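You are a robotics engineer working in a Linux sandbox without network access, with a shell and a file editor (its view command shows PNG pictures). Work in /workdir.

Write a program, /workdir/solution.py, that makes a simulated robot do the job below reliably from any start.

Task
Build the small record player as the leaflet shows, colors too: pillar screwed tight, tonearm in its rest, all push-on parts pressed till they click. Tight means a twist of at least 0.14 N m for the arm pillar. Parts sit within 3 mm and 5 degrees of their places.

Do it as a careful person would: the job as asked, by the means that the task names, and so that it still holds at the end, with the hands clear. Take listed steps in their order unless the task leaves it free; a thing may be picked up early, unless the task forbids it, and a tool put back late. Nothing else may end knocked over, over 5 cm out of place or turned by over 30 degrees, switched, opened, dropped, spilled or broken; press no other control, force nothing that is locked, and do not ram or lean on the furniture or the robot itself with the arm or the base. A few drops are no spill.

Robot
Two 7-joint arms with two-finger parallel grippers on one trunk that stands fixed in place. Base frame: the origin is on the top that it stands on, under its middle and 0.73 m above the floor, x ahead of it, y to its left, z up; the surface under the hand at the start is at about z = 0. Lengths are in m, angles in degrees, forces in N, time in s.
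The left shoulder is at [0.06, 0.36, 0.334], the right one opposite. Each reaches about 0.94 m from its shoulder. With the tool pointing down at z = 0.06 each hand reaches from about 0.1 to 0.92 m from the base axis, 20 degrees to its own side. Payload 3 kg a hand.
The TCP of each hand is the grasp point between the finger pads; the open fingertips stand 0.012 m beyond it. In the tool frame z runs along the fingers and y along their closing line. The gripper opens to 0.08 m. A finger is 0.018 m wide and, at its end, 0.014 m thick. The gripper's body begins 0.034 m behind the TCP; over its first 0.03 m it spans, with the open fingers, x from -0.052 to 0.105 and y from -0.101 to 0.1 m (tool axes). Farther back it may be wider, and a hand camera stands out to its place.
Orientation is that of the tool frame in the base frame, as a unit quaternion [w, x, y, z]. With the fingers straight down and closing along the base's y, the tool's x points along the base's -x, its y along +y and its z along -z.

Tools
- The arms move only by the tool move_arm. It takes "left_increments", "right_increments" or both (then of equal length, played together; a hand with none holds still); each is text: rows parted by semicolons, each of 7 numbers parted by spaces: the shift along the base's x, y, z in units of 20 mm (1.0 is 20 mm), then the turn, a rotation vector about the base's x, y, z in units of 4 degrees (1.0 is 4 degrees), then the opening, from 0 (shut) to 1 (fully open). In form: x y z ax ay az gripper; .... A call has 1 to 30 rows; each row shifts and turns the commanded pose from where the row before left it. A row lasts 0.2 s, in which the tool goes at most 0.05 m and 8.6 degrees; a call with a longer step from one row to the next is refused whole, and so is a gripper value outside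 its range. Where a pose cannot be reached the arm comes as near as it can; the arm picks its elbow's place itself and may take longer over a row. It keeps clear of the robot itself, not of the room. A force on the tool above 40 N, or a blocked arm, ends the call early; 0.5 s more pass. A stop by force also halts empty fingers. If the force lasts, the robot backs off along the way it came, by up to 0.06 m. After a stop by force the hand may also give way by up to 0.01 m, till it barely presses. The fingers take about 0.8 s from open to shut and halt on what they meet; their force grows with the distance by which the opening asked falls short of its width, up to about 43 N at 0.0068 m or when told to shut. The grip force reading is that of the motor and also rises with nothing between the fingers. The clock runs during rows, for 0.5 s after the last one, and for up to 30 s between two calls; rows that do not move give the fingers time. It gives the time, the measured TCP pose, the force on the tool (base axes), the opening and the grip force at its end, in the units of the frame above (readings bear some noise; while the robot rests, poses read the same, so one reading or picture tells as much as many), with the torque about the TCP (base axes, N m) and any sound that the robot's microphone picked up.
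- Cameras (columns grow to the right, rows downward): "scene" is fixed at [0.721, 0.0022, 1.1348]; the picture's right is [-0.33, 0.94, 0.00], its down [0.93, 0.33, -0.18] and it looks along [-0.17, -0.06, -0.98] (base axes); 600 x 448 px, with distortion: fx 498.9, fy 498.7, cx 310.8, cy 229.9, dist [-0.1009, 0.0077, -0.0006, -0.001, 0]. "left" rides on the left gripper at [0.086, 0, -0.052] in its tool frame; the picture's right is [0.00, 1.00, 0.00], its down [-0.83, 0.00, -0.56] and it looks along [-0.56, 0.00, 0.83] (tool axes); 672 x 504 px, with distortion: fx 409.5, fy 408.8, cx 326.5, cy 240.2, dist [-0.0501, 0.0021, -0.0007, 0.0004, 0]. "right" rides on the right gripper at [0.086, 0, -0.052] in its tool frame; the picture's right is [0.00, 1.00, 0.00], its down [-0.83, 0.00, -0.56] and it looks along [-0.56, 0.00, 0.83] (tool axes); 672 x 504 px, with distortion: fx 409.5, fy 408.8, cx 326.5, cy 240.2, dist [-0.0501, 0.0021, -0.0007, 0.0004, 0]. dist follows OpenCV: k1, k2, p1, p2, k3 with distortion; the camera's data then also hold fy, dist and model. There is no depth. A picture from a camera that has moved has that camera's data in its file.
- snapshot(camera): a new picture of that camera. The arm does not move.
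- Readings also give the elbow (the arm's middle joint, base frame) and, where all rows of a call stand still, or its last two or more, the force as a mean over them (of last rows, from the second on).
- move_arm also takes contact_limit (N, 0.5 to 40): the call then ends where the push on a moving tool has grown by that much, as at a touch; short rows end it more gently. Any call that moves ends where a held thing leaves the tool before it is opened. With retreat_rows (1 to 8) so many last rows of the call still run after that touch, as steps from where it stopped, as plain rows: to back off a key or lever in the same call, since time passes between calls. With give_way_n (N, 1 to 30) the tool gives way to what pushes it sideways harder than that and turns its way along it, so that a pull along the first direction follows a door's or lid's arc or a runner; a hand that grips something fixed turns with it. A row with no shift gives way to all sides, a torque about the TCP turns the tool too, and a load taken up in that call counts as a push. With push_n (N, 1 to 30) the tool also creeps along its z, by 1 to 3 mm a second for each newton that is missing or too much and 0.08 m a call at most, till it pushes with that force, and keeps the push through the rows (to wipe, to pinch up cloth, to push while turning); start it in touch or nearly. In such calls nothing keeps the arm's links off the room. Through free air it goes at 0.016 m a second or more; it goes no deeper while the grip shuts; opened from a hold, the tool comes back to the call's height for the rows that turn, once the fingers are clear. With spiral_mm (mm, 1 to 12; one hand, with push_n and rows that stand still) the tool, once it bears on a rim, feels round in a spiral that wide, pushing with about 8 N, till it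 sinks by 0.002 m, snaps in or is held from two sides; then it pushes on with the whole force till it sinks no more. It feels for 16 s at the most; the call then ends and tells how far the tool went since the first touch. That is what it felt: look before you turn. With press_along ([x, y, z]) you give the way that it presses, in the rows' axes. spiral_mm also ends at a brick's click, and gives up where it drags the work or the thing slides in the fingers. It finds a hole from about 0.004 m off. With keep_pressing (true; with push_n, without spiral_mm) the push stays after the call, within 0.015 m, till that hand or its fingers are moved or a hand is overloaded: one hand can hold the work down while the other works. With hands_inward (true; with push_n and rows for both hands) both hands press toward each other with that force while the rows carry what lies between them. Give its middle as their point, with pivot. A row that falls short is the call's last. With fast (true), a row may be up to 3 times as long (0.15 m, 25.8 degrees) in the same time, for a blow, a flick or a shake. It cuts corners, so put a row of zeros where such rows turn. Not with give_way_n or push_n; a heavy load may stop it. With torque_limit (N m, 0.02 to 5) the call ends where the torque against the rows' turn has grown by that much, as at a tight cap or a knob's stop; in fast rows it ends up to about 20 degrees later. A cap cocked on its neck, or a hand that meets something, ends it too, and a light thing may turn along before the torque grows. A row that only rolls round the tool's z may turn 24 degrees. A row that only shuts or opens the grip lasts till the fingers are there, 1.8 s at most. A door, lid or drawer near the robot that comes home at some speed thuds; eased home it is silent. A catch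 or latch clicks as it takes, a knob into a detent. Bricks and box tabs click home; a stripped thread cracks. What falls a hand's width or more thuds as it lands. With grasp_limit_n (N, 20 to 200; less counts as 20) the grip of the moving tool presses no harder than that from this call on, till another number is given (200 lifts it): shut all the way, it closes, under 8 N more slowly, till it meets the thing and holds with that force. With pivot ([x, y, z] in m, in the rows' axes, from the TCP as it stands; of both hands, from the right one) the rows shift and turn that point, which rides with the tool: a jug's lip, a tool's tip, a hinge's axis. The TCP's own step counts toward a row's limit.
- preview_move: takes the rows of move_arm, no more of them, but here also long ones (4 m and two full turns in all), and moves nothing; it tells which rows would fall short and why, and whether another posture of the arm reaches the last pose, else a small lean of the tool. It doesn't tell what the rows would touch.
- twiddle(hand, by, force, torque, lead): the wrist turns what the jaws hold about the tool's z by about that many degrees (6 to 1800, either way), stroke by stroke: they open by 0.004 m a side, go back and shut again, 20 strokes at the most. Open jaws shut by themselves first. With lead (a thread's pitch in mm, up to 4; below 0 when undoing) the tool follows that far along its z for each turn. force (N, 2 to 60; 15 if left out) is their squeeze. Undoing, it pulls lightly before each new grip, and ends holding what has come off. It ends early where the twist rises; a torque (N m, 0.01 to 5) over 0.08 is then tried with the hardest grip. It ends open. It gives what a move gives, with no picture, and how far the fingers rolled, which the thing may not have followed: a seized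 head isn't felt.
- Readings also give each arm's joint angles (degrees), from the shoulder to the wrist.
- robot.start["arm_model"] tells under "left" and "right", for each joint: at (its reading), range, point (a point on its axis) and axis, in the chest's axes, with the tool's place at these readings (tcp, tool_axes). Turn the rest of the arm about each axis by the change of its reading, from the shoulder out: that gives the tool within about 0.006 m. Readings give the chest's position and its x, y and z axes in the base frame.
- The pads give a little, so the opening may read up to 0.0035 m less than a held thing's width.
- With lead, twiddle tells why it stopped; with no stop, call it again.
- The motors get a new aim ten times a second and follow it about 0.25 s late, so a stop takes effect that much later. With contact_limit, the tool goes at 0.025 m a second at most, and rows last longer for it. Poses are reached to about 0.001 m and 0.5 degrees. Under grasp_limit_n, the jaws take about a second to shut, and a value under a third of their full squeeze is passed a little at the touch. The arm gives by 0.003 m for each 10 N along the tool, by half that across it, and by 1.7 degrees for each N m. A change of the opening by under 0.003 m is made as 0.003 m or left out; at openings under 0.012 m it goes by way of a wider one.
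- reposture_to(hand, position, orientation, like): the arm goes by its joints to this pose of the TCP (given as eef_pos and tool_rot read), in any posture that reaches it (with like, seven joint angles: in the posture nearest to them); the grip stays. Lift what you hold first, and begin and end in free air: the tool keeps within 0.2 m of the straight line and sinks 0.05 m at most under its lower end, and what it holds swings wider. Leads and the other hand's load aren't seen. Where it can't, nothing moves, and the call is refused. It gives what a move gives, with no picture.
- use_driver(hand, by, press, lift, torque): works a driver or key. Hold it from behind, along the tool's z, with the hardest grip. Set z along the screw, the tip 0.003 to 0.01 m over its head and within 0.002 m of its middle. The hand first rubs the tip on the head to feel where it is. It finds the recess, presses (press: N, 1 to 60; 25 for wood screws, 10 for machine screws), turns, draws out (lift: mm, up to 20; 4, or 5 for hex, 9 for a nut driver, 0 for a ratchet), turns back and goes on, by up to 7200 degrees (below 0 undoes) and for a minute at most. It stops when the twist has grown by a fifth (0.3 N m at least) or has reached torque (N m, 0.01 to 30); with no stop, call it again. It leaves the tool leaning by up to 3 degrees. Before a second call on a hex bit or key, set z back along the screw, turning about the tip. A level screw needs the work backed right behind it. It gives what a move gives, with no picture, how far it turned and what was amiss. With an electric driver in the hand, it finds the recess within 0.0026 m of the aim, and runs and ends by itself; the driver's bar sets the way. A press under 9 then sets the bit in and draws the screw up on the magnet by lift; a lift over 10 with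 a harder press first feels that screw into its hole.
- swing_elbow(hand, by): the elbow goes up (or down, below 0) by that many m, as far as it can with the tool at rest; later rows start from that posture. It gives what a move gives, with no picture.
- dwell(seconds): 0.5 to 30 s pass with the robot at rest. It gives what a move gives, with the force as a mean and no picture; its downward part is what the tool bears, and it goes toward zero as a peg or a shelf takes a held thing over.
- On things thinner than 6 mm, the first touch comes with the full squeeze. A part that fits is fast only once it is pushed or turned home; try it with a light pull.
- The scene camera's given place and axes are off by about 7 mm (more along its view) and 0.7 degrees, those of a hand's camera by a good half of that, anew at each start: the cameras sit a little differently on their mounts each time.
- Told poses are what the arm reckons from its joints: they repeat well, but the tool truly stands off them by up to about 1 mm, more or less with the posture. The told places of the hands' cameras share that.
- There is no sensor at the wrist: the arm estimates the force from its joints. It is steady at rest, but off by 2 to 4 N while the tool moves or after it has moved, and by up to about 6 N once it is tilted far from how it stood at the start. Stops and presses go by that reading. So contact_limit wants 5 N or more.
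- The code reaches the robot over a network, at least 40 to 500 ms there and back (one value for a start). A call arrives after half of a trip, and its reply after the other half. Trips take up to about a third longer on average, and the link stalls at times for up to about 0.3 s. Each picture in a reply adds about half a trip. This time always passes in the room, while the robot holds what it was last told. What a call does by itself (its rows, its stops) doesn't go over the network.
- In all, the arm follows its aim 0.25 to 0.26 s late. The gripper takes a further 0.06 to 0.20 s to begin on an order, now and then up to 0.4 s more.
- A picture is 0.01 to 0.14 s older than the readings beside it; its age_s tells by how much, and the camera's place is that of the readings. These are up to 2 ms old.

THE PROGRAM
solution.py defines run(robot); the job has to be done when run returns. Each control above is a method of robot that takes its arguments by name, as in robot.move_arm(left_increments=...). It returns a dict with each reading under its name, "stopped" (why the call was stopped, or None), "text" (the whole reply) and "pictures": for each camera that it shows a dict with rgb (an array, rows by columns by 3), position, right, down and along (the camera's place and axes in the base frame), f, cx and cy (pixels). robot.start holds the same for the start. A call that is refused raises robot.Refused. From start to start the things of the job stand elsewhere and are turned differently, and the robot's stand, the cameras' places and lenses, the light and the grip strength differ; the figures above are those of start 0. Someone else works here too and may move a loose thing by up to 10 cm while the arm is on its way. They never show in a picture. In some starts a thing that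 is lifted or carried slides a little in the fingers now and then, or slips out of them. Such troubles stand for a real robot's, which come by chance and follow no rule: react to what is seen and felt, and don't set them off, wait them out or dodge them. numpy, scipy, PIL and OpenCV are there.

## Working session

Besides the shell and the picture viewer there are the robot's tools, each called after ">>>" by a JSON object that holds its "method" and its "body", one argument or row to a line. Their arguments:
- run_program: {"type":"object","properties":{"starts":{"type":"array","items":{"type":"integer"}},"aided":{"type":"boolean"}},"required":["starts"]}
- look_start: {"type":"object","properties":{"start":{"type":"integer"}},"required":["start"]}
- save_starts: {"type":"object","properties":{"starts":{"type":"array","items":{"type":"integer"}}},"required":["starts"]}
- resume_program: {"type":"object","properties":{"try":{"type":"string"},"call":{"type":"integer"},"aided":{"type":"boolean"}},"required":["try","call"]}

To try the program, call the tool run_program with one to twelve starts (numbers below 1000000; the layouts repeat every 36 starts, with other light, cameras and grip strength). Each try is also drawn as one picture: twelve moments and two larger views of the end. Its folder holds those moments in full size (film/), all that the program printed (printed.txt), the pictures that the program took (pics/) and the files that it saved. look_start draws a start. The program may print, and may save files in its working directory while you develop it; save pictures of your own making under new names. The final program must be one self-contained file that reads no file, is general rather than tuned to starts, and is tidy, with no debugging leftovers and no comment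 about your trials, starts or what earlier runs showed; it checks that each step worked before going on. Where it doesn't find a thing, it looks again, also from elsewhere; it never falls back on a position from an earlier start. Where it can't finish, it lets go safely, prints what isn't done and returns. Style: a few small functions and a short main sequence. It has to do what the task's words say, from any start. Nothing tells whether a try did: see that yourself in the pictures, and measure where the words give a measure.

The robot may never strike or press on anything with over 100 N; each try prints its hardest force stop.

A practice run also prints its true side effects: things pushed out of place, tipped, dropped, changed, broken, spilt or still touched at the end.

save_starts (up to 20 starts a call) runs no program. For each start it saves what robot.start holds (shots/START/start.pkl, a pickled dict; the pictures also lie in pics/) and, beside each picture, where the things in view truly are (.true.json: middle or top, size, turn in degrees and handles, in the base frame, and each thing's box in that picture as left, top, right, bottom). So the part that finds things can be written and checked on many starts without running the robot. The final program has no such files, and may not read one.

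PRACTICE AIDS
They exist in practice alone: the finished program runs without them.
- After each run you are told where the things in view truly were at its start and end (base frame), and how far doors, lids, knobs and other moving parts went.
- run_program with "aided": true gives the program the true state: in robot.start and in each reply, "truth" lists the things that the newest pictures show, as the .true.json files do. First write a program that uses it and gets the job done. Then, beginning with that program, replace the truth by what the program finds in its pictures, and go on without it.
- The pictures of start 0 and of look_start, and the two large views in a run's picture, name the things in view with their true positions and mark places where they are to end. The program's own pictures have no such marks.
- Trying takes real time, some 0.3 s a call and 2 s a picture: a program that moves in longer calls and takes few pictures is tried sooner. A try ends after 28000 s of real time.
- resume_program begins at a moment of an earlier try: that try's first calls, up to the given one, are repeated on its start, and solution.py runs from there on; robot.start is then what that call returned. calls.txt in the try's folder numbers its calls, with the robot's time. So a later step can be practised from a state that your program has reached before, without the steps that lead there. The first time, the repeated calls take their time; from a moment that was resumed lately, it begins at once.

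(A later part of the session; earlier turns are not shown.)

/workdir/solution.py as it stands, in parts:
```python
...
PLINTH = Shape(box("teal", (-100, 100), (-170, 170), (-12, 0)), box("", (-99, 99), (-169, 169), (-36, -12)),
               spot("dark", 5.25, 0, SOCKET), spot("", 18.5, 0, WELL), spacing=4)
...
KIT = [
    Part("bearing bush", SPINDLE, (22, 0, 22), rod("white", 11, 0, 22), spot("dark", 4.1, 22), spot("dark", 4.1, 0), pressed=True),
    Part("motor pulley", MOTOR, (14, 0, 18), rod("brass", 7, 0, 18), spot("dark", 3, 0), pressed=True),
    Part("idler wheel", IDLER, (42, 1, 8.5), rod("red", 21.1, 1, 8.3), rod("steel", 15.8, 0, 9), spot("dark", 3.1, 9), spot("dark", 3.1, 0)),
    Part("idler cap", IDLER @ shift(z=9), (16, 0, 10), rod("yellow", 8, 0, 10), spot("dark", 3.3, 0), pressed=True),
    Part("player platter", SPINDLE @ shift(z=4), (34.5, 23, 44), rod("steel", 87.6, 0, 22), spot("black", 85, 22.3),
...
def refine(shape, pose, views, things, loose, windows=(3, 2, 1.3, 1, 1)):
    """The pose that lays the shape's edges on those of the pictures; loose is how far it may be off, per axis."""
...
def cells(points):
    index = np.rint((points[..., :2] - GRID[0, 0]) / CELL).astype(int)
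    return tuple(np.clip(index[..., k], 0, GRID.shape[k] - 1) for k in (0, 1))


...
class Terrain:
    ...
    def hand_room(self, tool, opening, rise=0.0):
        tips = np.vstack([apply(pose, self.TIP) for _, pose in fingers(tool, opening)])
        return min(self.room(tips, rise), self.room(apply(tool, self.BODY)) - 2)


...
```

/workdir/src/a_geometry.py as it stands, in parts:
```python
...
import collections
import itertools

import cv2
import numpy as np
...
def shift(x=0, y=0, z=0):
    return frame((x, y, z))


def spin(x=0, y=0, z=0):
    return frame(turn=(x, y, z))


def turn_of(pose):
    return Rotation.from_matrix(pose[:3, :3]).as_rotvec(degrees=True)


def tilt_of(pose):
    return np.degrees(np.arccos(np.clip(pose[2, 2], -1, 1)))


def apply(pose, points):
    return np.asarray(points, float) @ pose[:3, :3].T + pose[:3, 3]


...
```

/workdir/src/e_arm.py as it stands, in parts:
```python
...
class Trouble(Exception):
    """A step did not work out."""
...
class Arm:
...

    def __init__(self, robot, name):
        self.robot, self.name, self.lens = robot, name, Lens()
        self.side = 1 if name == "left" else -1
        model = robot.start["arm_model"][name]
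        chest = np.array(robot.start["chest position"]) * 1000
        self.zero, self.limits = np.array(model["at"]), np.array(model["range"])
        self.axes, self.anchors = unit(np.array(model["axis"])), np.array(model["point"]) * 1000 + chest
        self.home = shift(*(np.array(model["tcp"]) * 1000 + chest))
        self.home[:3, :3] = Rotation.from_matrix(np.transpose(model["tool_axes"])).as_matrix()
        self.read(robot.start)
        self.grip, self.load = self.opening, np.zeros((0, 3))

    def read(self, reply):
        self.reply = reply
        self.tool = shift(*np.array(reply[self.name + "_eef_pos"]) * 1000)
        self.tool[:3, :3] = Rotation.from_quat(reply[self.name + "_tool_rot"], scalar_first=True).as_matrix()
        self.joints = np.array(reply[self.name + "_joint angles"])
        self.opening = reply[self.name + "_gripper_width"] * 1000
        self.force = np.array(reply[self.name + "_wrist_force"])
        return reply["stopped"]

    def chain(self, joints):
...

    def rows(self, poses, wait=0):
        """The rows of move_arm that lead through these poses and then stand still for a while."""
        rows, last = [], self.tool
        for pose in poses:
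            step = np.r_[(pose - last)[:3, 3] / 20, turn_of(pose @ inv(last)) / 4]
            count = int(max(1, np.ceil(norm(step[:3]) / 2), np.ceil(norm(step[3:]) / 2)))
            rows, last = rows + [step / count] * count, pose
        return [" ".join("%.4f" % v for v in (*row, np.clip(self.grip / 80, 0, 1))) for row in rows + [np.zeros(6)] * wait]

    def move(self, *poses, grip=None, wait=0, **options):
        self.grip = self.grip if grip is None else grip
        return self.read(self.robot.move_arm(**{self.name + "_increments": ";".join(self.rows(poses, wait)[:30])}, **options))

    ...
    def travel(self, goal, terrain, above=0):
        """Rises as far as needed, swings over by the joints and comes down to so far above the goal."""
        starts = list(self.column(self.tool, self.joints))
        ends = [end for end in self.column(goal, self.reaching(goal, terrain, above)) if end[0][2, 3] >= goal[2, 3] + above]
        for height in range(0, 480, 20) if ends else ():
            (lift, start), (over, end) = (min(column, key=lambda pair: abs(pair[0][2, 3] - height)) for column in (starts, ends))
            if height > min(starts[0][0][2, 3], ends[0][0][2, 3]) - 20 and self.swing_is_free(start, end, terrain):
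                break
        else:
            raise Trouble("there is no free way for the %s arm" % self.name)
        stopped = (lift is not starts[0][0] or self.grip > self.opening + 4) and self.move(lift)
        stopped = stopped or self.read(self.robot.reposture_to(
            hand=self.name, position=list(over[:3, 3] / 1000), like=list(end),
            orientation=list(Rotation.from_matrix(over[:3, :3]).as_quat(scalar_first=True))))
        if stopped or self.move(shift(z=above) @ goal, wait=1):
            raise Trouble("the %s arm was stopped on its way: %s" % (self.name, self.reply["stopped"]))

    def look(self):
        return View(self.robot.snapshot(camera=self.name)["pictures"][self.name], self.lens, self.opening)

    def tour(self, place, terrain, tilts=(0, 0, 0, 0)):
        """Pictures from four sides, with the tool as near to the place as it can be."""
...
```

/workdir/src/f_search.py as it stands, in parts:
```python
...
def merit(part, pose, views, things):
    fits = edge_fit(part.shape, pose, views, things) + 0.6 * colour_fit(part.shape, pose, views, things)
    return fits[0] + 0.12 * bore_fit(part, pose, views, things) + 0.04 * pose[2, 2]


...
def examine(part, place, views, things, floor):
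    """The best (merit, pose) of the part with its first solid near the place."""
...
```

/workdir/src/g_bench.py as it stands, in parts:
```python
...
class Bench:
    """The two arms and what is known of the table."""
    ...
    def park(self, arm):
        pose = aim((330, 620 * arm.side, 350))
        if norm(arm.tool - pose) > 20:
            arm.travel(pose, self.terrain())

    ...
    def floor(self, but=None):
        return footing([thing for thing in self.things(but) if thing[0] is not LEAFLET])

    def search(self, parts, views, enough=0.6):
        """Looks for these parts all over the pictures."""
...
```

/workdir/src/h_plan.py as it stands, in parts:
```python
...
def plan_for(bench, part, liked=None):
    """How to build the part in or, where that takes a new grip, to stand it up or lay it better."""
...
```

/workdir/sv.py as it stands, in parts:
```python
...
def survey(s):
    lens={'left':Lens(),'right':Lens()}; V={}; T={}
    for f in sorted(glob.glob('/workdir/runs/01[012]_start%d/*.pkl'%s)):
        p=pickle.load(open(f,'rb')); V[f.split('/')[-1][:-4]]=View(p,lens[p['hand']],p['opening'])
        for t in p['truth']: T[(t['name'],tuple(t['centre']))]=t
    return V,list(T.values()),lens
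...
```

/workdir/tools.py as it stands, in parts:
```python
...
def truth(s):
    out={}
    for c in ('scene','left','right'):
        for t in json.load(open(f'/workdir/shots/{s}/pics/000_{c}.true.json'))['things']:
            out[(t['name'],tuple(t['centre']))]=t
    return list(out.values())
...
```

```bash
cd /workdir; cat dev.py sv.py t_plan.py tools.py exphead.py; ps aux | grep python | head
```

```text
import glob
exec(''.join(open(f).read() for f in sorted(glob.glob('/workdir/src/[a-y]_*.py'))))
from tools import pk, rep, save, grid, load, truth, ruled, warp, plinth as true_plinth
def draw(view,items,things=(),crop=None,scale=1,size=None):
    im=view.picture['rgb']; o=np.zeros(2)
    if crop is not None:
        c=view.project(np.array(crop[0],float)); r=int(crop[1]*view.picture['f']/norm(view.camera[:3,3]-crop[0]))
        o=np.round(c)-r; im=cv2.getRectSubPix(im,(2*r+1,2*r+1),tuple(np.round(c).astype(float))); scale=size/(2*r+1)
    im=cv2.resize(im,(size,size) if crop is not None else None,fx=scale,fy=scale,interpolation=cv2.INTER_CUBIC)
    im=(255*(im/255.)**0.75).astype(np.uint8)
    for shape,pose in items:
        for p in Outline(shape,pose,view,things).pixels:
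            q=(p-o+0.5)*scale-0.5; cv2.circle(im,(int(q[0]*8),int(q[1]*8)),6,(255,0,255),-1,cv2.LINE_AA,3)
    return im
from dev import *
import pickle,glob,time,sys
from tools import scatter
np.set_printoptions(suppress=True,precision=2,linewidth=190)
STARTS=[s for s in range(36,72) if s!=67]
def survey(s):
    lens={'left':Lens(),'right':Lens()}; V={}; T={}
    for f in sorted(glob.glob('/workdir/runs/01[012]_start%d/*.pkl'%s)):
        p=pickle.load(open(f,'rb')); V[f.split('/')[-1][:-4]]=View(p,lens[p['hand']],p['opening'])
        for t in p['truth']: T[(t['name'],tuple(t['centre']))]=t
    return V,list(T.values()),lens
def calibrated(s):
    V,T,lens=survey(s); B,e=pickle.load(open('/workdir/tmp/cal%d.pkl'%s,'rb'))
    for k in lens: lens[k].error=e[k]
    return V,T,lens,B
def rl(v,T,axes,a,b,s,step=5):
    c=v.camera; p=dict(v.picture,position=c[:3,3]/1000,right=c[:3,0],down=c[:3,1],along=c[:3,2])
    im=ruled(p,T[:3,3]/1000,T[:3,axes[0]],T[:3,axes[1]],a,b,s,step)
    return (255*(im/255.)**0.7).astype(np.uint8)
K={p.name:p for p in KIT}
def balance(V,lens,B):
    pts=apply(B,BOARD.skin[(BOARD.colours=='board')&(BOARD.skin[:,1,2]>.9),0])
    for l in lens.values():
        t=np.vstack([v.tones_at(pts[v.shows(pts,[(PLINTH,B)])]) for v in V.values() if v.lens is l])
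        l.cast=np.r_[np.median(t[:,:2],0)-(.16,-.18),np.percentile(t[:,2],70)]
ALIAS={'platter':'player platter','tonearm':'kit tonearm','speaker':'speaker unit','grille':'speaker grille','orange knob':'ribbed knob','white knob':'ribbed knob'}
def nearest_truth(part,pose,T):
    c=apply(pose,part.shape.middle); L=[t for t in T if t['name']==ALIAS.get(part.name,part.name)]
    if not L: return None,99
    t=min(L,key=lambda t:norm(np.array(t['centre'])*1000-c)); return t,norm(np.array(t['centre'])*1000-c)
def tilt(P): return np.degrees(np.arccos(np.clip(P[2,2],-1,1)))
import os
def scene(s):
    V,T,lens,B=calibrated(s); balance(V,lens,B); views=list(V.values())
    m=overhead([V['o_left'],V['o_right']],0); _,L=rectangle(m['white'],((-40,-210),(0,210)),((-40,-240),(25,240)),range(-24,25,2))
    J=(JIG,B@shift(-119,320,-22)); things=[(PLINTH,B),(LEAFLET,L),(BOARD,B),J]; floor=footing([(BOARD,B),(PLINTH,B),J])
    f='/workdir/tmp/seen%d.pkl'%s
    if not os.path.exists(f): pickle.dump({k:v.astype(np.float16) for k,v in overhead(views,floor[...,1]+14,things).items()},open(f,'wb'))
    free=(cv2.dilate(relief([(LEAFLET,L)]),disc(4))==0)&(abs(GRID-B[:2,3]+(35,0))<(275,620)).all(-1)
    seen={k:v.astype(np.float32) for k,v in pickle.load(open(f,'rb')).items()}
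    seen['board']=np.maximum(seen['board'],(GRID[...,0]>B[0,3]+203)*(1-seen['wood']))
    return V,T,B,L,views,things,floor,seen,free
from sv import *
class Rob: pass
def bench_of(s):
    r=Rob(); r.start=load(s%36); b=Bench(r)
    V,T,B,L,views,things,floor,seen,free=scene(s); _,_,P=pickle.load(open('tmp/found%d.pkl'%s,'rb'))
    b.poses=dict(things)
    for p in KIT: p.pose,p.built=P[p.name],False
    f='tmp/clut%d.pkl'%s
    if not os.path.exists(f): pickle.dump(cv2.dilate(clutter_heights(views,(cv2.dilate(relief(b.things()),disc(3))==0)&~b.beyond(),things),disc(4)),open(f,'wb'))
    b.clutter=pickle.load(open(f,'rb')); return b
def one(s):
    b=bench_of(s); msg=''; T0=time.time()
    for p in KIT:
        if p.pose is None: msg+=' [%s unseen]'%p.name; continue
        steps=[]; t0=time.time(); tl=tilt(p.pose)
        for k in range(4):
            plan=plan_for(b,p)
            if plan is None: steps.append('NONE'); break
            ter=b.terrain(p); a,e=p.pose@plan.grasp.tool,plan.goal@plan.grasp.tool
            steps.append('%s%s%d>%d r%d,%d'%(plan.arm.name[0],'=' if plan.final else '|' if plan.goal[2,2]>.9 else '_',180-tilt(a),180-tilt(e),ter.hand_room(a,plan.grasp.width+7),ter.hand_room(e,plan.grasp.width+7)))
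            if plan.final: break
            p.pose=plan.goal
        if len(steps)>1 or 'NONE' in steps or ' r0' in steps[0] or VERB: msg+=' [%s %d: %s]'%(p.name.split()[-1],tl,' '.join(steps if VERB or ' r0' in steps[-1] or steps[-1][1]!='=' else steps[:-1]))
        p.built=True; p.pose=b.poses[PLINTH]@p.seat
    print(s,'%.0fs'%(time.time()-T0),msg,flush=True)
VERB=len(sys.argv)==2
if __name__=='__main__':
    from multiprocessing import Pool
    with Pool(2) as p: p.map(one,[int(a) for a in sys.argv[1:]] or STARTS,1)
import pickle, json, glob, numpy as np, cv2
from PIL import Image
def load(s): return pickle.load(open(f'/workdir/shots/{s}/start.pkl','rb'))
def truth(s):
    out={}
    for c in ('scene','left','right'):
        for t in json.load(open(f'/workdir/shots/{s}/pics/000_{c}.true.json'))['things']:
            out[(t['name'],tuple(t['centre']))]=t
    return list(out.values())
def save(name,img,scale=1):
    if scale!=1: img=cv2.resize(img,None,fx=scale,fy=scale,interpolation=cv2.INTER_CUBIC)
    Image.fromarray(img).save('/workdir/tmp/'+name)
def grid(imgs,cols):
    h=max(i.shape[0] for i in imgs); w=max(i.shape[1] for i in imgs)
    rows=(len(imgs)+cols-1)//cols
    G=np.zeros((rows*h,cols*w,3),np.uint8)
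    for k,i in enumerate(imgs):
        G[k//cols*h:k//cols*h+i.shape[0],k%cols*w:k%cols*w+i.shape[1]]=i
    return G
def pk(run,n):
    r=pickle.load(open(glob.glob(f'/workdir/runs/{run}*/{n}.pkl')[0],'rb'))
    return list(r['pictures'].values())[0] if 'pictures' in r else r
def proj(p,P):
    P=np.asarray(P,float)-p['position']
    x=P@p['right']/(P@p['along']); y=P@p['down']/(P@p['along'])
    k1,k2,p1,p2,k3=p['dist']; r2=x*x+y*y; f=1+k1*r2+k2*r2*r2
    return np.stack([p['cx']+p['f']*(x*f+2*p1*x*y+p2*(r2+2*x*x)),p['cy']+p['fy']*(y*f+p1*(r2+2*y*y)+2*p2*x*y)],-1)
def warp(p,o,u,v,w,h):
    a,b=np.meshgrid(np.arange(w),np.arange(h))
    uv=proj(p,np.array(o)+a[...,None]*np.array(u)+b[...,None]*np.array(v)).astype(np.float32)
    return cv2.remap(p['rgb'],uv[...,0],uv[...,1],cv2.INTER_CUBIC)
def plinth(i):
    for t in truth(i):
        if 'plinth' in t['name']: return np.array(t['centre'])
    return {5:np.array([0.516,-0.1,.058]),25:np.array([0.516,-0.05,.058]),34:np.array([0.516,-0.1,.058])}[i%36]
from explib import q2R, rz, rx, ry, DOWN, Rot
def rep(run,n): return pickle.load(open(glob.glob(f'/workdir/runs/{run}*/{n}.pkl')[0],'rb'))
def ruled(p,o,u,v,a,b,s,step=10):
    """plane through o, mm ranges a (along u) and b (along v), s px per mm, with a grid"""
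    u,v=np.array(u,float),np.array(v,float)
    im=warp(p,np.array(o)+(a[0]*u+b[0]*v)/1000,u/s/1000,v/s/1000,int((a[1]-a[0])*s),int((b[1]-b[0])*s)).copy()
    ov=im.copy()
    for t in range(-(-a[0]//step)*step,a[1],step):
        x=int((t-a[0])*s); cv2.line(ov,(x,0),(x,im.shape[0]),(0,255,255),1); cv2.putText(im,str(t),(x+1,10),0,0.35,(255,255,0),1)
    for t in range(-(-b[0]//step)*step,b[1],step):
        y=int((t-b[0])*s); cv2.line(ov,(0,y),(im.shape[1],y),(0,255,255),1); cv2.putText(im,str(t),(1,y-1),0,0.35,(255,255,0),1)
    return cv2.addWeighted(im,0.75,ov,0.25,0)
def toolpose(p):
    C=np.array([[0,1,0],[-.8271,0,-.5621],[-.5621,0,.8271]]).T
    R=np.array([p['right'],p['down'],p['along']]).T@C.T
    return p['position']-R@[0.086,0,-0.052],R
def scatter(sets,xr,yr,size=700,step=(0.2,0.2)):
    im=np.full((size,size,3),225,np.uint8)
    X=lambda x:int((x-xr[0])/(xr[1]-xr[0])*size); Y=lambda y:int((yr[1]-y)/(yr[1]-yr[0])*size)
    for x in np.arange(np.ceil(xr[0]/step[0])*step[0],xr[1],step[0]): cv2.line(im,(X(x),0),(X(x),size),(195,195,195)); cv2.putText(im,'%.1f'%x,(X(x),size-4),0,.4,(0,0,0))
    for y in np.arange(np.ceil(yr[0]/step[1])*step[1],yr[1],step[1]): cv2.line(im,(0,Y(y)),(size,Y(y)),(195,195,195)); cv2.putText(im,'%.1f'%y,(2,Y(y)),0,.4,(0,0,0))
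    for pts,c,r in sets:
        for x,y in np.array(pts).reshape(-1,2): cv2.circle(im,(X(x),Y(y)),r,c,-1)
    return im

import pickle, time
def keep(arm,name):
    v=arm.look(); pickle.dump(dict(v.picture,opening=arm.opening,hand=arm.name,tool=arm.tool),open(name+'.pkl','wb')); return v
def aim(p,yaw=0,tilt=0): return shift(*p)@spin(z=yaw)@DOWN@spin(y=tilt)
def brief(arm):
    r=arm.reply; skip=('time_s','chest','left' if arm.name=='right' else 'right',arm.name+'_',arm.name+' joints allow')
    return '%.1f p=%s w=%.1f F=%s T=%s | %s'%(r['time_s'],arm.tool[:3,3].round(1),arm.opening,arm.force,r[arm.name+'_wrist_torque'],' / '.join(l for l in r['text'].split('\n') if not l.startswith(skip)))

def start0(robot):
    L,R=Arm(robot,'left'),Arm(robot,'right')
    L.lens.error=np.array([[1.0, -0.00068, -0.00192, 1.42198], [0.00068, 1.0, -0.00231, -0.36533], [0.00192, 0.0023, 1.0, 1.11499], [0.0, 0.0, 0.0, 1.0]]); R.lens.error=np.array([[0.99993, 0.00695, -0.00936, -2.21958], [-0.00697, 0.99997, -0.00184, -0.59967], [0.00934, 0.0019, 0.99995, 4.97407], [0.0, 0.0, 0.0, 1.0]])
    return L,R,shift(466,-50,45.6),{p.name:p for p in KIT}
np.set_printoptions(suppress=True,precision=2,linewidth=170)
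agent     4503  0.0  0.0   4320  2644 ?        S    20:20   0:00 grep python
```

View /workdir/start0/pics/000_scene.png

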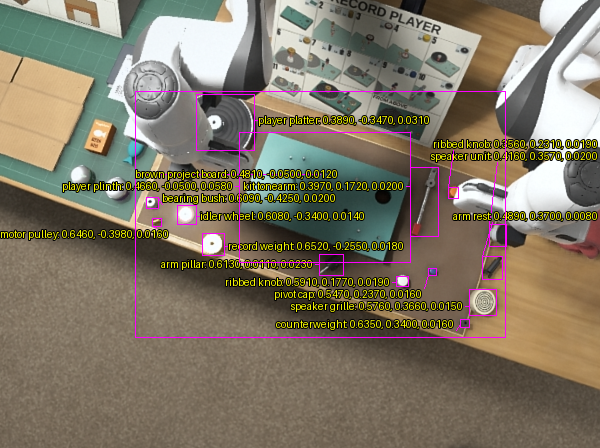

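```bash
cd /workdir; ls runs | head -20; ls runs/008*; cat runs/008*/printed.txt | cut -c1-260 | head -70; python -c "
from tools import *
for t in truth(0): print(t)
" | cut -c1-300
```

```text
002_start1
004_start0
005_start0
006_start0
007_start0
008_start0
009_start1
009_start27
010_start36
010_start37
010_start38
010_start39
010_start40
010_start41
010_start42
010_start43
010_start44
010_start45
010_start46
010_start47
bearing bush_done.pkl
bearing bush_held.pkl
bearing bush_pre.pkl
calls.txt
film
film.png
idler wheel_done.pkl
idler wheel_held.pkl
idler wheel_pre.pkl
orange knob_done.pkl
orange knob_held.pkl
orange knob_pre.pkl
pics
printed.txt
solution.py
white knob_done.pkl
white knob_held.pkl
white knob_pre.pkl
cmd 0.2 seen [ 0.03 -0.16  0.07] cam [-0.   -0.2   0.09] read [ 0.  -0.2  0. ]
cmd 0.4 seen [ 0.97  0.22 -0.1 ] cam [1.01 0.13 0.11] read [ 0.7 -0.1 -0.1]
cmd 0.6 seen [ 1.    0.22 -0.06] cam [1.01 0.13 0.22] read [ 0.8 -0.1  0. ]
cmd 0.8 seen [ 0.98  0.23 -0.05] cam [1.01 0.13 0.22] read [ 0.8 -0.1  0. ]
cmd 1.0 seen [ 1.48  1.01 -0.1 ] cam [1.51 0.78 0.22] read [ 1.3  0.9 -0.1]
cmd 0.8 seen [ 1.48  1.04 -0.05] cam [1.52 0.78 0.23] read [ 1.3  0.9 -0.1]
cmd 0.6 seen [ 0.92  0.68 -0.2 ] cam [1.02 0.5  0.04] read [ 0.8  0.5 -0.2]
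cmd 0.4 seen [ 0.92  0.61 -0.19] cam [ 0.8   0.63 -0.2 ] read [ 0.8  0.5 -0.3]
cmd -0.1 seen [-0.01  0.3  -0.21] cam [-0.07  0.01 -0.16] read [ 0.   0.4 -0.1]
cmd 0.4 seen [ 0.91  0.52 -0.38] cam [0.6  0.64 0.1 ] read [ 0.9  0.6 -0.3]
cmd 1.4 seen [ 1.88  0.84 -0.39] cam [ 1.7   0.73 -0.4 ] read [ 1.8  0.8 -0.4]
cmd 0.4 seen [ 0.91  0.51 -0.34] cam [ 0.82  0.44 -0.07] read [ 0.9  0.5 -0.4]
bearing bush grip 27.2 p=[ 609.4 -425.1   26.5] w=20.5 F=[0.2 0.5 1.6] T=[-0.14, 0.09, -0.11] |  42.5
  in hand [-0.9   0.08 17.81] [ 0.01 -0.01 -1.  ]
  err [-0.89 -1.    0.  ]
  above 33.7 p=[ 465.7 -123.4  128.6] w=20.5 F=[-0.9  0.4  3. ] T=[-0.04, -0.16, 0.01] | 
  down 8.9 37.0 p=[ 466.1 -122.8   72.5] w=20.5 F=[-2.  -1.2  2.1] T=[0.16, -0.17, -0.06] | stopped in row 2 (right hand): the force on the tool changed by as much as was asked; the commanded pose now lies on the row's line, as far along as the tool got
  spiral 9.0 43.2 p=[ 465.2 -123.    72.6] w=20.5 F=[ 1.5 -0.7 -1.3] T=[0.13, 0.07, -0.1] | the right tool went since the first touch: [-0.0007, -0.0004, 0.0002] / stopped in row 10 (right hand): it sank and bears again, or is held from two sides; the commande
  push 8.9 43.8 p=[ 465.3 -123.    72.5] w=20.5 F=[-2.6 -2.5  4.7] T=[0.25, -0.09, -0.09] | stops so far: 1, the hardest at 40 N / stopped in row 1 (right hand): the force on the tool passed its limit at 40 N (the readings are from after the stop); the command
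  open 45.4 p=[ 465.3 -123.    72.4] w=32.6 F=[-1.5 -1.9  1.2] T=[0.23, -0.1, -0.07] | stops so far: 1, the hardest at 40 N
  seen z -0.5909078640149303
idler wheel grip 56.3 p=[ 608.1 -338.3   22.6] w=40.9 F=[ 0.  -1.5  2.1] T=[0.2, -0.07, -0.22] | stops so far: 1, the hardest at 40 N 42.7
  in hand [ 1.29  0.02 12.94] [ 0.01 -0.   -1.  ]
  err [-0.8   1.33  0.  ]
  above 62.9 p=[ 404.6 -121.3   77.6] w=40.9 F=[0.7 1.8 0.1] T=[-0.12, 0.08, 0.04] | stops so far: 1, the hardest at 40 N
  down 13.9 64.1 p=[ 404.9 -121.    72.7] w=40.9 F=[-0.4  1.5  1. ] T=[-0.08, 0.2, -0.04] | stops so far: 1, the hardest at 40 N / stopped in row 1 (right hand): the force on the tool changed by as much as was asked; the commanded pose now lies on the row's li
  spiral 6.0 71.8 p=[ 402.5 -121.5   64.8] w=40.9 F=[ 1.3 -0.4  6.6] T=[0.17, 0.56, -0.07] | the right tool went since the first touch: [-0.0024, -0.0006, -0.0079] / stops so far: 2, the hardest at 71 N / stopped in row 10 (right hand): the force on the tool p
  push 5.3 73.9 p=[ 401.9 -121.7   64.1] w=40.9 F=[0.6 0.1 2.4] T=[0.05, 0.16, -0.21] | stops so far: 3, the hardest at 71 N / stopped in row 5 (right hand): the force on the tool passed its limit at 50 N (the readings are from after the stop); the commanded p
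  open 75.3 p=[ 401.9 -121.7   64. ] w=51.9 F=[ 1.7 -0.1  0.8] T=[0.06, 0.11, -0.21] | stops so far: 3, the hardest at 71 N
  seen z -1.1021223458073237
white knob grip 89.5 p=[590.6 176.7  24.4] w=22.7 F=[-0.5 -0.6  2.6] T=[-0.02, 0.01, -0.03] | stops so far: 3, the hardest at 71 N 43.5
  in hand [-1.16  0.11 16.01] [-0.01 -0.   -1.  ]
  err [-2.28 -1.1   0.  ]
  above 95.3 p=[520.8  45.7  78. ] w=22.7 F=[0.2 0.5 1.8] T=[0.0, 0.02, 0.15] | stops so far: 3, the hardest at 71 N
  down 0.7 96.5 p=[520.3  45.8  62.3] w=22.7 F=[-1.7  0.   0.4] T=[-0.05, -0.19, 0.04] | stops so far: 3, the hardest at 71 N
  spiral -1.2 103.3 p=[518.5  46.1  60.4] w=22.7 F=[-1.2 -0.9  0.7] T=[0.06, -0.22, -0.09] | the left tool went since the first touch: [-0.0018, 0.0003, -0.0011] / heard: snap / stops so far: 3, the hardest at 71 N / stopped in row 10 (left hand): it sank and 
  push -1.4 104.9 p=[518.7  46.1  60.2] w=22.7 F=[-11.7   6.5  28.2] T=[0.11, -0.13, -0.07] | stops so far: 3, the hardest at 71 N
  open 106.7 p=[518.2  46.4  60.2] w=33.7 F=[-0.7 -1.2  0.2] T=[0.05, -0.21, -0.06] | stops so far: 3, the hardest at 71 N
  seen z -3.704607893568756
orange knob grip 117.2 p=[356.1 230.8  24.4] w=22.7 F=[-0.1 -1.   1.4] T=[0.16, -0.08, -0.02] | stops so far: 3, the hardest at 71 N 42.8
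  in hand [-2.45 -0.01 17.02] [-0.  0. -1.]
  err [-1.4   2.46  0.  ]
  above 123.3 p=[519.7  96.4  78. ] w=22.7 F=[ 0.5 -2.2  1. ] T=[0.15, -0.04, 0.0] | stops so far: 3, the hardest at 71 N
  down 11.6 124.5 p=[520.4  96.4  73.2] w=22.7 F=[-0.5 -0.8  2.4] T=[-0.03, -0.05, 0.07] | stops so far: 3, the hardest at 71 N / stopped in row 1 (left hand): the force on the tool changed by as much as was asked; the commanded pose now lies on the row's line
  spiral -1.7 131.0 p=[517.8  91.9  59.9] w=22.7 F=[-2.5  0.5  1.9] T=[0.09, -0.11, 0.19] | the left tool went since the first touch: [-0.0024, -0.0043, -0.0132] / heard: snap / stops so far: 3, the hardest at 71 N / stopped in row 10 (left hand): it sank and 
  push -1.7 132.6 p=[517.9  91.9  59.9] w=22.7 F=[-12.    5.9  27.7] T=[0.17, 0.03, 0.17] | stops so far: 3, the hardest at 71 N
  open 134.8 p=[517.5  92.   59.9] w=33.7 F=[-1.5 -0.4  0. ] T=[0.07, -0.15, 0.16] | stops so far: 3, the hardest at 71 N
  seen z 1.3180787046808504
{'name': 'idler wheel', 'centre': [0.608, -0.34, 0.014], 'size': [0.042, 0.042, 0.009], 'yaw': 90.0, 'tilt': 0, 'foot_top_z': [0.009, 0.018], 'box': [224, 149, 273, 196]}
{'name': 'bearing bush', 'centre': [0.609, -0.425, 0.02], 'size': [0.022, 0.021, 0.022], 'yaw': 50.0, 'tilt': 0, 'foot_top_z': [0.009, 0.031], 'box': [137, 161, 169, 193]}
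{'name': 'player platter', 'centre': [0.389, -0.347, 0.031], 'size': [0.177, 0.177, 0.044], 'yaw': 90.0, 'tilt': 0, 'foot_top_z': [0.009, 0.053], 'box': [115, -38, 310, 13]}
{'name': 'record weight', 'centre': [0.652, -0.255, 0.018], 'size': [0.046, 0.046, 0.018], 'yaw': -91.0, 'tilt': 0, 'foot_top_z': [0.009, 0.027], 'box': [318, 192, 368, 244]}
{'name': 'kit tonearm', 'centre': [0.397, 0.172, 0.02], 'size': [0.02, 0.17, 0.021], 'yaw': 90.0, 'tilt': 0, 'foot_top_z': [0.009, 0.03]}
{'name': 'counterweight', 'centre': [0.635, 0.34, 0.016], 'size': [0.019, 0.018, 0.013], 'yaw': -65.0, 'tilt': 0, 'foot_top_z': [0.009, 0.022]}
{'name': 'speaker unit', 'centre': [0.416, 0.357, 0.02], 'size': [0.05, 0.05, 0.026], 'yaw': -27.0, 'tilt': 35, 'foot_top_z': [-0.01, 0.051]}
{'name': 'motor pulley', 'centre': [0.646, -0.398, 0.016], 'size': [0.014, 0.014, 0.018], 'yaw': -144.0, 'tilt': 90, 'foot_top_z': [0.007, 0.024], 'box': [179, 200, 203, 221]}
{'name': 'arm pillar', 'centre': [0.613, 0.011, 0.023], 'size': [0.027, 0.027, 0.055], 'yaw': 57.0, 'tilt': 90, 'foot_top_z': [0.005, 0.04], 'box': [612, 153, 680, 211]}
{'name': 'arm rest', 'centre': [0.489, 0.37, 0.008], 'size': [0.019, 0.016, 0.056], 'yaw': 68.0, 'tilt': 90, 'foot_top_z': [0.0, 0.016]}
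{'name': 'pivot cap', 'centre': [0.547, 0.237, 0.016], 'size': [0.016, 0.016, 0.013], 'yaw': -33.0, 'tilt': 0, 'foot_top_z': [0.009, 0.022]}
{'name': 'speaker grille', 'centre': [0.576, 0.366, 0.015], 'size': [0.058, 0.058, 0.018], 'yaw': -99.0, 'tilt': 12, 'foot_top_z': [-0.001, 0.031]}
{'name': 'ribbed knob', 'centre': [0.591, 0.177, 0.019], 'size': [0.024, 0.024, 0.02], 'yaw': 77.0, 'tilt': 0, 'foot_top_z': [0.009, 0.029]}
{'name': 'ribbed knob', 'centre': [0.356, 0.231, 0.019], 'size': [0.024, 0.024, 0.02], 'yaw': 133.0, 'tilt': 0, 'foot_top_z': [0.009, 0.029]}
{'name': 'player plinth', 'centre': [0.466, -0.05, 0.058], 'size': [0.34, 0.2, 0.098], 'yaw': 90.0, 'tilt': 0, 'foot_top_z': [0.009, 0.107], 'box': [387, -38, 690, 147]}
{'name': 'brown project board', 'centre': [0.481, -0.05, 0.012], 'size': [0.8, 0.37, 0.023], 'yaw': 90.0, 'tilt': 0, 'foot_top_z': [0.0, 0.023], 'box': [73, -33, 690, 228]}
```

```bash
cd /workdir; python - <<'EOF'
import re
s=open('src/e_arm.py').read()
s=s.replace('''        self.read(robot.start)
        self.grip, self.load = self.opening, np.zeros((0, 3))
''','''        self.clicks = 0
        self.read(robot.start)
        self.grip, self.load = self.opening, np.zeros((0, 3))
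''')
s=s.replace('''        self.force = np.array(reply[self.name + "_wrist_force"])
''','''        self.force = np.array(reply[self.name + "_wrist_force"])
        self.clicks += bool(re.search("heard:.*(snap|click)", reply["text"]))
''')
s=s.replace('''    def rows(self, poses, wait=0):''','''    def rows(self, poses, wait, pace):''')
s=s.replace('''np.ceil(norm(step[:3]) / 2), np.ceil''','''np.ceil(norm(step[:3]) * 20 / pace), np.ceil''')
s=s.replace('''    def move(self, *poses, grip=None, wait=0, **options):''','''    def move(self, *poses, grip=None, wait=0, pace=40, **options):''')
s=s.replace("self.rows(poses, wait)[:30]","self.rows(poses, wait, pace)[:30]")
open('src/e_arm.py','w').write(s)
s=open('src/a_geometry.py').read()
s=s.replace("import itertools\n","import itertools\nimport re\n")
open('src/a_geometry.py','w').write(s)
EOF
cat > src/i_skills.py <<'EOF'


# ---------------------------------------------------------------- handling a part

def centre(part):
    return apply(part.pose, part.shape.balls[0][0])


def look_around(bench, part, arm):
    place = centre(part)
    return bench.use(arm).tour(np.r_[place[:2], apply(part.pose, part.shape.corners)[:, 2].max() + 45], bench.terrain())


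def locate(bench, part):
    """Takes the part's pose from close pictures, and returns the arm that took them."""
    arm = bench.arms[int(centre(part)[1] < 0)]
    views = look_around(bench, part, arm)
    part.fit, part.pose = examine(part, centre(part), views, bench.things(part), bench.floor(part))
    if part.fit < 0.7:
        part.pose = None
        bench.search([part], views, 0.95)
        raise Trouble("the %s is not where it was" % part.name)
    return arm


def seen_in_hand(part, held, view):
    """The part's pose in the tool's frame, as the hand's camera shows it."""
    return inv(view.tool) @ refine(part.shape, view.tool @ held, [view], (), (3, 0.1, 3, 0.1, 8, 2), (8, 5, 3, 2, 1.5), axes=view.tool[:3, :3])


def pick(bench, part, plan):
    """Grips the part; returns its pose in the tool's frame, and that pose as the camera shows it."""
    arm, tool = bench.use(plan.arm), part.pose @ plan.grasp.tool
    before = tool @ shift(z=-min(20, 60 * abs(tool[2, 1])))
    arm.grip = plan.opening
    arm.travel(before, bench.terrain(), 40)
    if merit(part, part.pose, [arm.look()], bench.things(part)) < 0.3:
        raise Trouble("the %s has moved" % part.name)
    if arm.move(before, tool, wait=1, pace=5, contact_limit=9) and norm((arm.tool - tool)[:3, 3]) > 2:
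        raise Trouble("the hand met something on its way to the %s" % part.name)
    arm.move(grip=0, wait=1)
    arm.move(wait=2)
    if not -3.5 < arm.opening - plan.grasp.width < 1.5:
        raise Trouble("the fingers did not get the %s" % part.name)
    miss = inv(arm.tool) @ tool
    held = shift(y=-miss[1, 3]) @ miss @ inv(plan.grasp.tool)
    arm.load, part.pose = apply(held, part.shape.corners), None
    return held, seen_in_hand(part, held, arm.look())


def hover(bench, arm, tool):
    """Carries what the hand holds to a little above the goal and all that is under it."""
    terrain, load = bench.terrain(), apply(tool, arm.load)
    arm.travel(tool, terrain, max(0, (terrain.levels[cells(load)][:, 2] - load[:, 2]).max()) + 12)


def gap(arm, tool):
    return arm.tool[2, 3] - tool[2, 3]


def press(arm, force):
    arm.move(shift(z=-15) @ arm.tool, pace=0.6, contact_limit=force)


def screw_tight(arm):
    for _ in range(5):
        arm.read(arm.robot.twiddle(hand=arm.name, by=1800, force=15, torque=0.2, lead=1.25))
        if "twist" in str(arm.reply["stopped"]):
            return


def insert(arm, part, tool):
    """Feels the held part into its seat, and presses or screws it home."""
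    arm.clicks = 0
    arm.move(shift(z=gap(arm, tool)) @ tool, wait=1)
    arm.move(tool, pace=3, contact_limit=7)
    if gap(arm, tool) > 3.5:
        arm.move(wait=10, push_n=10, spiral_mm=4, press_along=[0, 0, -1])
    if part.name == "arm pillar":
        return screw_tight(arm)
    for force in (16, 26, 35) if part.pressed else ():
        if not arm.clicks:
            press(arm, force)
            arm.move(shift(z=max(0, arm.force[2] - 3) * 0.25) @ arm.tool)


def release(arm, opening):
    arm.move(grip=opening, wait=1)
    arm.load = arm.load[:0]
    arm.move(shift(z=40) @ arm.tool, pace=10)


def carry(bench, part, plan):
    """Takes the part to the goal of the plan."""
    arm, (held, seen) = plan.arm, pick(bench, part, plan)
    arm.move(shift(z=15) @ arm.tool, pace=5)
    goal = plan.goal
    hover(bench, arm, goal @ inv(held))
    view = arm.look()
    if arm.opening < plan.grasp.width - 6:
        raise Trouble("the %s slipped out of the fingers" % part.name)
    slide = seen_in_hand(part, seen, view) @ inv(seen)
    if plan.host:
        place = inv(bench.poses[plan.host]) @ goal
        bench.refit(plan.host, [view], held=[(part.shape, view.tool @ held)])
        goal = bench.poses[plan.host] @ place
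        if plan.final:
            insert(arm, part, goal @ inv(held))
        else:
            arm.move(shift(z=gap(arm, goal @ inv(held))) @ goal @ inv(held), goal @ inv(held), pace=3, contact_limit=7)
    else:
        arm.move(goal @ inv(held), pace=2, wait=1, contact_limit=7)
    release(arm, plan.grasp.width + 7)
    part.pose = goal


def seat_error(bench, part, arm):
    """How the part stands on its seat in close pictures: its merit and its pose from the seat."""
    views = look_around(bench, part, arm)
    bench.refit(PLINTH, views, part, [(part.shape, part.pose)])
    things, seat = bench.things(part), bench.poses[PLINTH] @ part.seat
    if part.name == "arm rest" and part.pose[:3, 0] @ seat[:3, 0] < 0:
        seat = seat @ spin(z=180)
    poses = [refine(part.shape, shift(z=rise) @ seat, views, things, (0.5, 0.5, 2, 1, 1, 3)) for rise in range(0, 19, 3)]
    fit, pose = max(((merit(part, pose, views, things), pose) for pose in poses), key=first)
    return fit, inv(seat) @ pose


def recover(bench):
    for arm in bench.arms:
        arm.load = arm.load[:0]
        if arm.tool[2, 3] < 120:
            arm.move(grip=min(80, arm.opening + 7), wait=1)
            arm.move(shift(z=50) @ arm.tool, pace=10)


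def build(bench, part):
    """Builds one part in; returns whether that worked."""
    for attempt in range(6):
        try:
            if part.pose is None:
                bench.survey(40 * (-1) ** attempt)
            if part.pose is None:
                continue
            plan = plan_for(bench, part, locate(bench, part))
            if plan is None:
                return False
            carry(bench, part, plan)
            if plan.final:
                fit, error = seat_error(bench, part, plan.arm)
                part.built = fit > 0.5 and norm(error[:3, 3]) < 4
                if part.built:
                    part.pose = bench.poses[PLINTH] @ part.seat
                    return True
                return False
        except Trouble as trouble:
            print("Trying again:", trouble)
            recover(bench)
    return False


def run(robot):
    bench = Bench(robot)
    bench.survey()
    for part in KIT:
        if not build(bench, part):
            print("Not done:", part.name)
    for arm in bench.arms:
        bench.park(arm)
EOF
cat > src/z_debug.py <<'EOF'


# ================================================================ dev only
import pickle, time, traceback, functools
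np.set_printoptions(suppress=True, precision=1, linewidth=200)
LOG = open("log.txt", "w"); T0 = time.time(); STATE = dict(pic=0, call=0, truth=[], bench=None)
_print = print
def log(*a): _print(*a, file=LOG, flush=True)
def print(*a): log("PRINT", *a)
def pz(P): return "None" if P is None else "%s t%.0f y%.0f" % (P[:3, 3], tilt_of(P), np.degrees(np.arctan2(P[1, 0], P[0, 0])))
def dz(P): return "%s%s" % (P[:3, 3], turn_of(P))
ALIAS = {'platter': 'player platter', 'tonearm': 'kit tonearm', 'speaker': 'speaker unit', 'grille': 'speaker grille', 'orange knob': 'ribbed knob', 'white knob': 'ribbed knob'}
def vs_truth(part, pose):
    if pose is None: return ""
    c = apply(pose, part.shape.middle); L = [t for t in STATE["truth"] if t["name"] == ALIAS.get(part.name, part.name)]
    if not L: return ""
    t = min(L, key=lambda t: norm(np.array(t["centre"]) * 1000 - c))
    return "TRUE d%s t%s y%s" % (np.array(t["centre"]) * 1000 - c, t["tilt"], t["yaw"])
class Spy:
    def __init__(self, robot): self.robot, self.start, self.Refused = robot, robot.start, robot.Refused
    def __getattr__(self, name):
        def call(**kw):
            STATE["call"] += 1
            try: r = getattr(self.robot, name)(**kw)
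            except Exception as e:
                log("   REFUSED", name, str(kw)[:300], str(e)[:300]); raise
            if r.get("truth"): STATE["truth"] = r["truth"]["things"] if isinstance(r["truth"], dict) else r["truth"]
            if name == "snapshot":
                STATE["pic"] += 1; return r
            hand = kw.get("hand") or ("left" if "left_increments" in kw else "right")
            skip = ("time_s", "chest", "left_", "right_", "left joints", "right joints", "stops so far")
            extra = " / ".join(l[:230] for l in r["text"].split("\n") if l and not l.startswith(skip))
            opts = {k: v for k, v in kw.items() if k not in ("hand", "position", "orientation", "like") and not k.endswith("increments")}
            if opts or extra or r["stopped"] or r[hand + "_eef_pos"][2] < 0.075:
                log("   #%d %s %s %s p%s w%.1f F%s Tz%.2f %s" % (STATE["call"], hand[0], name[:4], opts or "", np.array(r[hand + "_eef_pos"]) * 1000, r[hand + "_gripper_width"] * 1000,
                    np.array(r[hand + "_wrist_force"]), r[hand + "_wrist_torque"][2], extra))
            return r
        return call
def snap(tag, **more):
    b = STATE["bench"]; names = {PLINTH: "PLINTH", BOARD: "BOARD", JIG: "JIG", LEAFLET: "LEAFLET"}
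    pickle.dump(dict(more, poses={names[k]: v for k, v in b.poses.items()}, parts={p.name: (p.pose, p.built) for p in KIT}, clutter=b.clutter.astype(np.uint8),
                     lens={a.name: (a.lens.error, a.lens.cast) for a in b.arms}, pic=STATE["pic"], truth=STATE["truth"]), open("s%04d_%s.pkl" % (STATE["call"], tag), "wb"))
def watch(owner, name, show):
    get, put = (owner.__getitem__, owner.__setitem__) if isinstance(owner, dict) else (functools.partial(getattr, owner), functools.partial(setattr, owner))
    f = get(name)
    def g(*a, **k):
        t = time.process_time(); r = f(*a, **k); m = show(r, *a, **k)
        if m: log("%s %s (%.0fs)" % (name, m, time.process_time() - t))
        return r
    put(name, g)
def _look(v, arm):
    v.number = STATE["call"]
    pickle.dump(dict(v.picture, rgb=cv2.imencode(".png", v.picture["rgb"])[1], opening=v.opening, hand=arm.name, truth=STATE["truth"]), open("v%04d.pkl" % STATE["call"], "wb"))
def _survey(r, b, *a):
    snap("survey"); return "#%d plinth %s missing %s weak %s" % (STATE["call"], pz(b.poses[PLINTH]), [p.name for p in KIT if p.pose is None],
                                                       ["%s %.2f" % (p.name, p.fit) for p in KIT if p.pose is not None and not p.built and p.fit < 0.9])
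def _plan(p, b, part, *a):
    snap("plan", part=part.name)
    if p is None: return "NONE"
    a, e, ter = part.pose @ p.grasp.tool, p.goal @ p.grasp.tool, b.terrain(part)
    return "%s %s lean %.0f>%.0f room %d,%d worth %.1f grasp %s goal %s" % (p.arm.name, "FINAL" if p.final else "step", 180 - tilt_of(a), 180 - tilt_of(e),
        ter.hand_room(a, p.grasp.width + 7), ter.hand_room(e, p.grasp.width + 7), p.grasp.worth, p.grasp.tool[:3, 3], pz(p.goal))
G = globals()
watch(Bench, "__init__", lambda r, b, *a: STATE.update(bench=b))
watch(Arm, "look", _look)
watch(Bench, "survey", _survey)
watch(Arm, "tour", lambda r, *a: str([v.number for v in r]))
watch(G, "locate", lambda r, b, p: "fit %.2f %s %s" % (p.fit, pz(p.pose), vs_truth(p, p.pose)))
watch(G, "plan_for", _plan)
watch(G, "seen_in_hand", lambda r, p, h, v: "v%d change %s%s fit %.2f %s" % (v.number, (r - h)[:3, 3], turn_of(r @ inv(h)), merit(p, v.tool @ r, [v], ()), vs_truth(p, v.tool @ h)))
watch(G, "seat_error", lambda r, b, p, *a: "fit %.2f %s %s" % (r[0], dz(r[1]), vs_truth(p, b.poses[PLINTH] @ p.seat)))
_refit, _build, _insert, _run, _merit = Bench.refit, build, insert, run, merit
def refit(b, shape, views, *a, **k):
    old = b.poses[shape]; _refit(b, shape, views, *a, **k); log("refit", len(views), dz(inv(old) @ b.poses[shape]))
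Bench.refit = refit
def build(b, part):
    log("==== %s #%d wall %.0f" % (part.name, STATE["call"], time.time() - T0)); return _build(b, part)
def insert(arm, part, tool, *a):
    log("insert to", tool[:3, 3]); r = _insert(arm, part, tool, *a); log("inserted: off", (arm.tool - tool)[:3, 3], "clicks", arm.clicks); return r
def run(robot):
    try: _run(Spy(robot))
    except Exception: log(traceback.format_exc()); _print("CRASH")
    log("END wall %.0f cpu %.0f calls %d" % (time.time() - T0, time.process_time(), STATE["call"]))
    _print("built", sum(p.built for p in KIT))
EOF
cat > mk <<'EOF'
#!/bin/bash
cd /workdir
if [ "$1" = final ]; then cat src/[a-y]_*.py > solution.py; else cat src/[a-z]_*.py $1 > solution.py; fi
python -m pyflakes solution.py 2>/dev/null | head; python -c "import ast;ast.parse(open('solution.py').read())" && wc -l solution.py
EOF
chmod +x mk; ./mk; tail -15 tmp/find.log; python -c "
from tools import *
print(load(0).keys()); print(repr(load(0)['text'][:200]))
r=pickle.load(open(glob.glob('runs/010_start36/c0_left.pkl')[0],'rb')); print(type(r['truth']))"
```

```text
1232 solution.py
49 69s  [motor pulley d1 tilt 72/100 m1.00]
50 87s 
51 85s 
53 70s 
52 88s 
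54 101s 
55 97s 
56 32s 
57 54s 
58 33s 
59 37s 
60 46s 
61 36s 
62 38s 
63 45s 
dict_keys(['stopped', 'text', 'time_s', 'left_eef_pos', 'left_tool_rot', 'left_wrist_force', 'left_wrist_torque', 'left_gripper_width', 'left_finger_force', 'left_joint angles', 'left_elbow', 'right_eef_pos', 'right_tool_rot', 'right_wrist_force', 'right_wrist_torque', 'right_gripper_width', 'right_finger_force', 'right_joint angles', 'right_elbow', 'chest position', 'chest axes', 'pictures', 'arm_model'])
'time_s: 0.0\nleft_eef_pos: [0.4705, 0.2667, 0.3132]\nleft_tool_rot: [0.0, 0.0, 1.0, 0.0]\nleft_wrist_force: [0.0, 0.0, 0.0]\nleft_wrist_torque: [0.0, 0.0, 0.0]\nleft_gripper_width: 0.0801\nleft_finger_force'
<class 'list'>
```

>>> {"method": "run_program", "body": {
  "starts": [0,43],
  "aided": true
}}

```text
start 0: the program ran to its end; ended at 949 s after 523 calls; force stops 0; side effects: rp pillar is still touched; picture: runs/013_start0/film.png
truly, at the start (base frame, m): idler wheel middle [0.608, -0.34, 0.014], turned 90.0 degrees; bearing bush middle [0.609, -0.425, 0.02], turned 50.0 degrees; player platter middle [0.389, -0.347, 0.031], turned 90.0 degrees; record weight middle [0.652, -0.255, 0.018], turned -91.0 degrees; kit tonearm middle [0.397, 0.172, 0.02], turned 90.0 degrees; counterweight middle [0.635, 0.34, 0.016], turned -65.0 degrees; speaker unit middle [0.416, 0.357, 0.02], turned -27.0 degrees; motor pulley middle [0.646, -0.398, 0.016], turned -144.0 degrees; arm pillar middle [0.613, 0.011, 0.023], turned 57.0 degrees; arm rest middle [0.489, 0.37, 0.008], turned 68.0 degrees; pivot cap middle [0.547, 0.237, 0.016], turned -33.0 degrees; speaker grille middle [0.576, 0.366, 0.015], turned -99.0 degrees; ribbed knob middle [0.591,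 0.177, 0.019], turned 77.0 degrees; ribbed knob middle [0.356, 0.231, 0.019], turned 133.0 degrees; player plinth middle [0.466, -0.05, 0.058], turned 90.0 degrees; brown project board middle [0.481, -0.05, 0.012], turned 90.0 degrees
truly, at the end (base frame, m): idler wheel middle [0.404, -0.122, 0.05], turned 97.0 degrees; player platter middle [0.388, -0.348, 0.031], turned 90.0 degrees; record weight middle [0.466, -0.122, 0.076], turned -85.0 degrees; kit tonearm middle [0.397, 0.172, 0.02], turned 90.0 degrees; counterweight middle [0.635, 0.34, 0.016], turned -65.0 degrees; speaker unit middle [0.416, 0.357, 0.02], turned -28.0 degrees; motor pulley middle [0.511, -0.2, 0.054], turned -105.0 degrees; idler cap middle [0.402, -0.461, 0.006], turned 35.0 degrees; arm pillar middle [0.613, 0.012, 0.118], turned 59.0 degrees; arm rest middle [0.545, -0.053, 0.053], turned 89.0 degrees; pivot cap middle [0.547, 0.237, 0.016], turned -33.0 degrees; speaker grille middle [0.576, 0.366, 0.015], turned -99.0 degrees; ribbed knob middle [0.356, 0.231, 0.019], turned 133.0 degrees; player plinth middle [0.466, -0.05, 0.058], turned 90.0 degrees; brown project board middle [0.481, -0.05, 0.012], turned 90.0 degrees; address label middle [0.36, -0.56, 0.077], turned 90.0 degrees
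CRASH
built 2

start 43: the program ran to its end; ended at 2282 s after 1166 calls; force stops 2, the hardest at 40 N; side effects: none; picture: runs/013_start43/film.png
truly, at the start (base frame, m): idler wheel middle [0.658, -0.29, 0.014], turned 90.0 degrees; bearing bush middle [0.366, -0.056, 0.02], turned 37.0 degrees; player platter middle [0.439, -0.297, 0.031], turned 90.0 degrees; record weight middle [0.646, -0.385, 0.018], turned -9.0 degrees; kit tonearm middle [0.447, 0.222, 0.02], turned 90.0 degrees; counterweight middle [0.694, 0.307, 0.016], turned -8.0 degrees; speaker unit middle [0.549, 0.48, 0.013], turned -176.0 degrees; motor pulley middle [0.567, -0.36, 0.016], turned -155.0 degrees; idler cap middle [0.652, -0.124, 0.014], turned -165.0 degrees; arm pillar middle [0.685, 0.115, 0.023], turned 162.0 degrees; arm rest middle [0.416, 0.398, 0.017], turned 147.0 degrees; pivot cap middle [0.666, 0.186, 0.016], turned 137.0 degrees; speaker grille middle [0.696, 0.383, 0.018], turned -179.0 degrees; ribbed knob middle [0.645, 0.084, 0.019], turned -115.0 degrees; ribbed knob middle [0.603, 0.261, 0.019], turned 175.0 degrees; pate can middle [0.655, -0.465, 0.017], turned 90.0 degrees
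truly, at the end (base frame, m): idler wheel middle [0.453, -0.072, 0.05], turned 89.0 degrees; bearing bush middle [0.514, -0.071, 0.056], turned 36.0 degrees; player platter middle [0.437, -0.298, 0.031], turned 90.0 degrees; record weight middle [0.514, -0.071, 0.076], turned -9.0 degrees; kit tonearm middle [0.447, 0.222, 0.02], turned 90.0 degrees; counterweight middle [0.428, 0.055, 0.052], turned -25.0 degrees; idler cap middle [0.453, -0.072, 0.059], turned -178.0 degrees; arm pillar middle [0.458, 0.056, 0.073], turned 109.0 degrees; arm rest middle [0.396, 0.319, 0.039], turned -102.0 degrees; pivot cap middle [0.458, 0.056, 0.098], turned 135.0 degrees; speaker grille middle [0.473, 0.125, 0.054], turned -171.0 degrees; ribbed knob middle [0.568, 0.098, 0.055], turned -145.0 degrees; ribbed knob middle [0.568, 0.144, 0.055], turned 168.0 degrees; address label middle [0.41, -0.51, 0.077], turned 90.0 degrees; red shorts middle [0.346, 0.579, 0.034], its own corners (two of the hem, then the upper outer ends) [[0.392, 0.569, 0.001], [0.383, 0.698, 0.001], [0.279, 0.697, 0.005], [0.253, 0.549, 0.002]], the middle of its top edge [0.326, 0.655, 0.001], 18% lying open; label feeder middle [0.384, -0.51, 0.04], turned 90.0 degrees
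built 10
```

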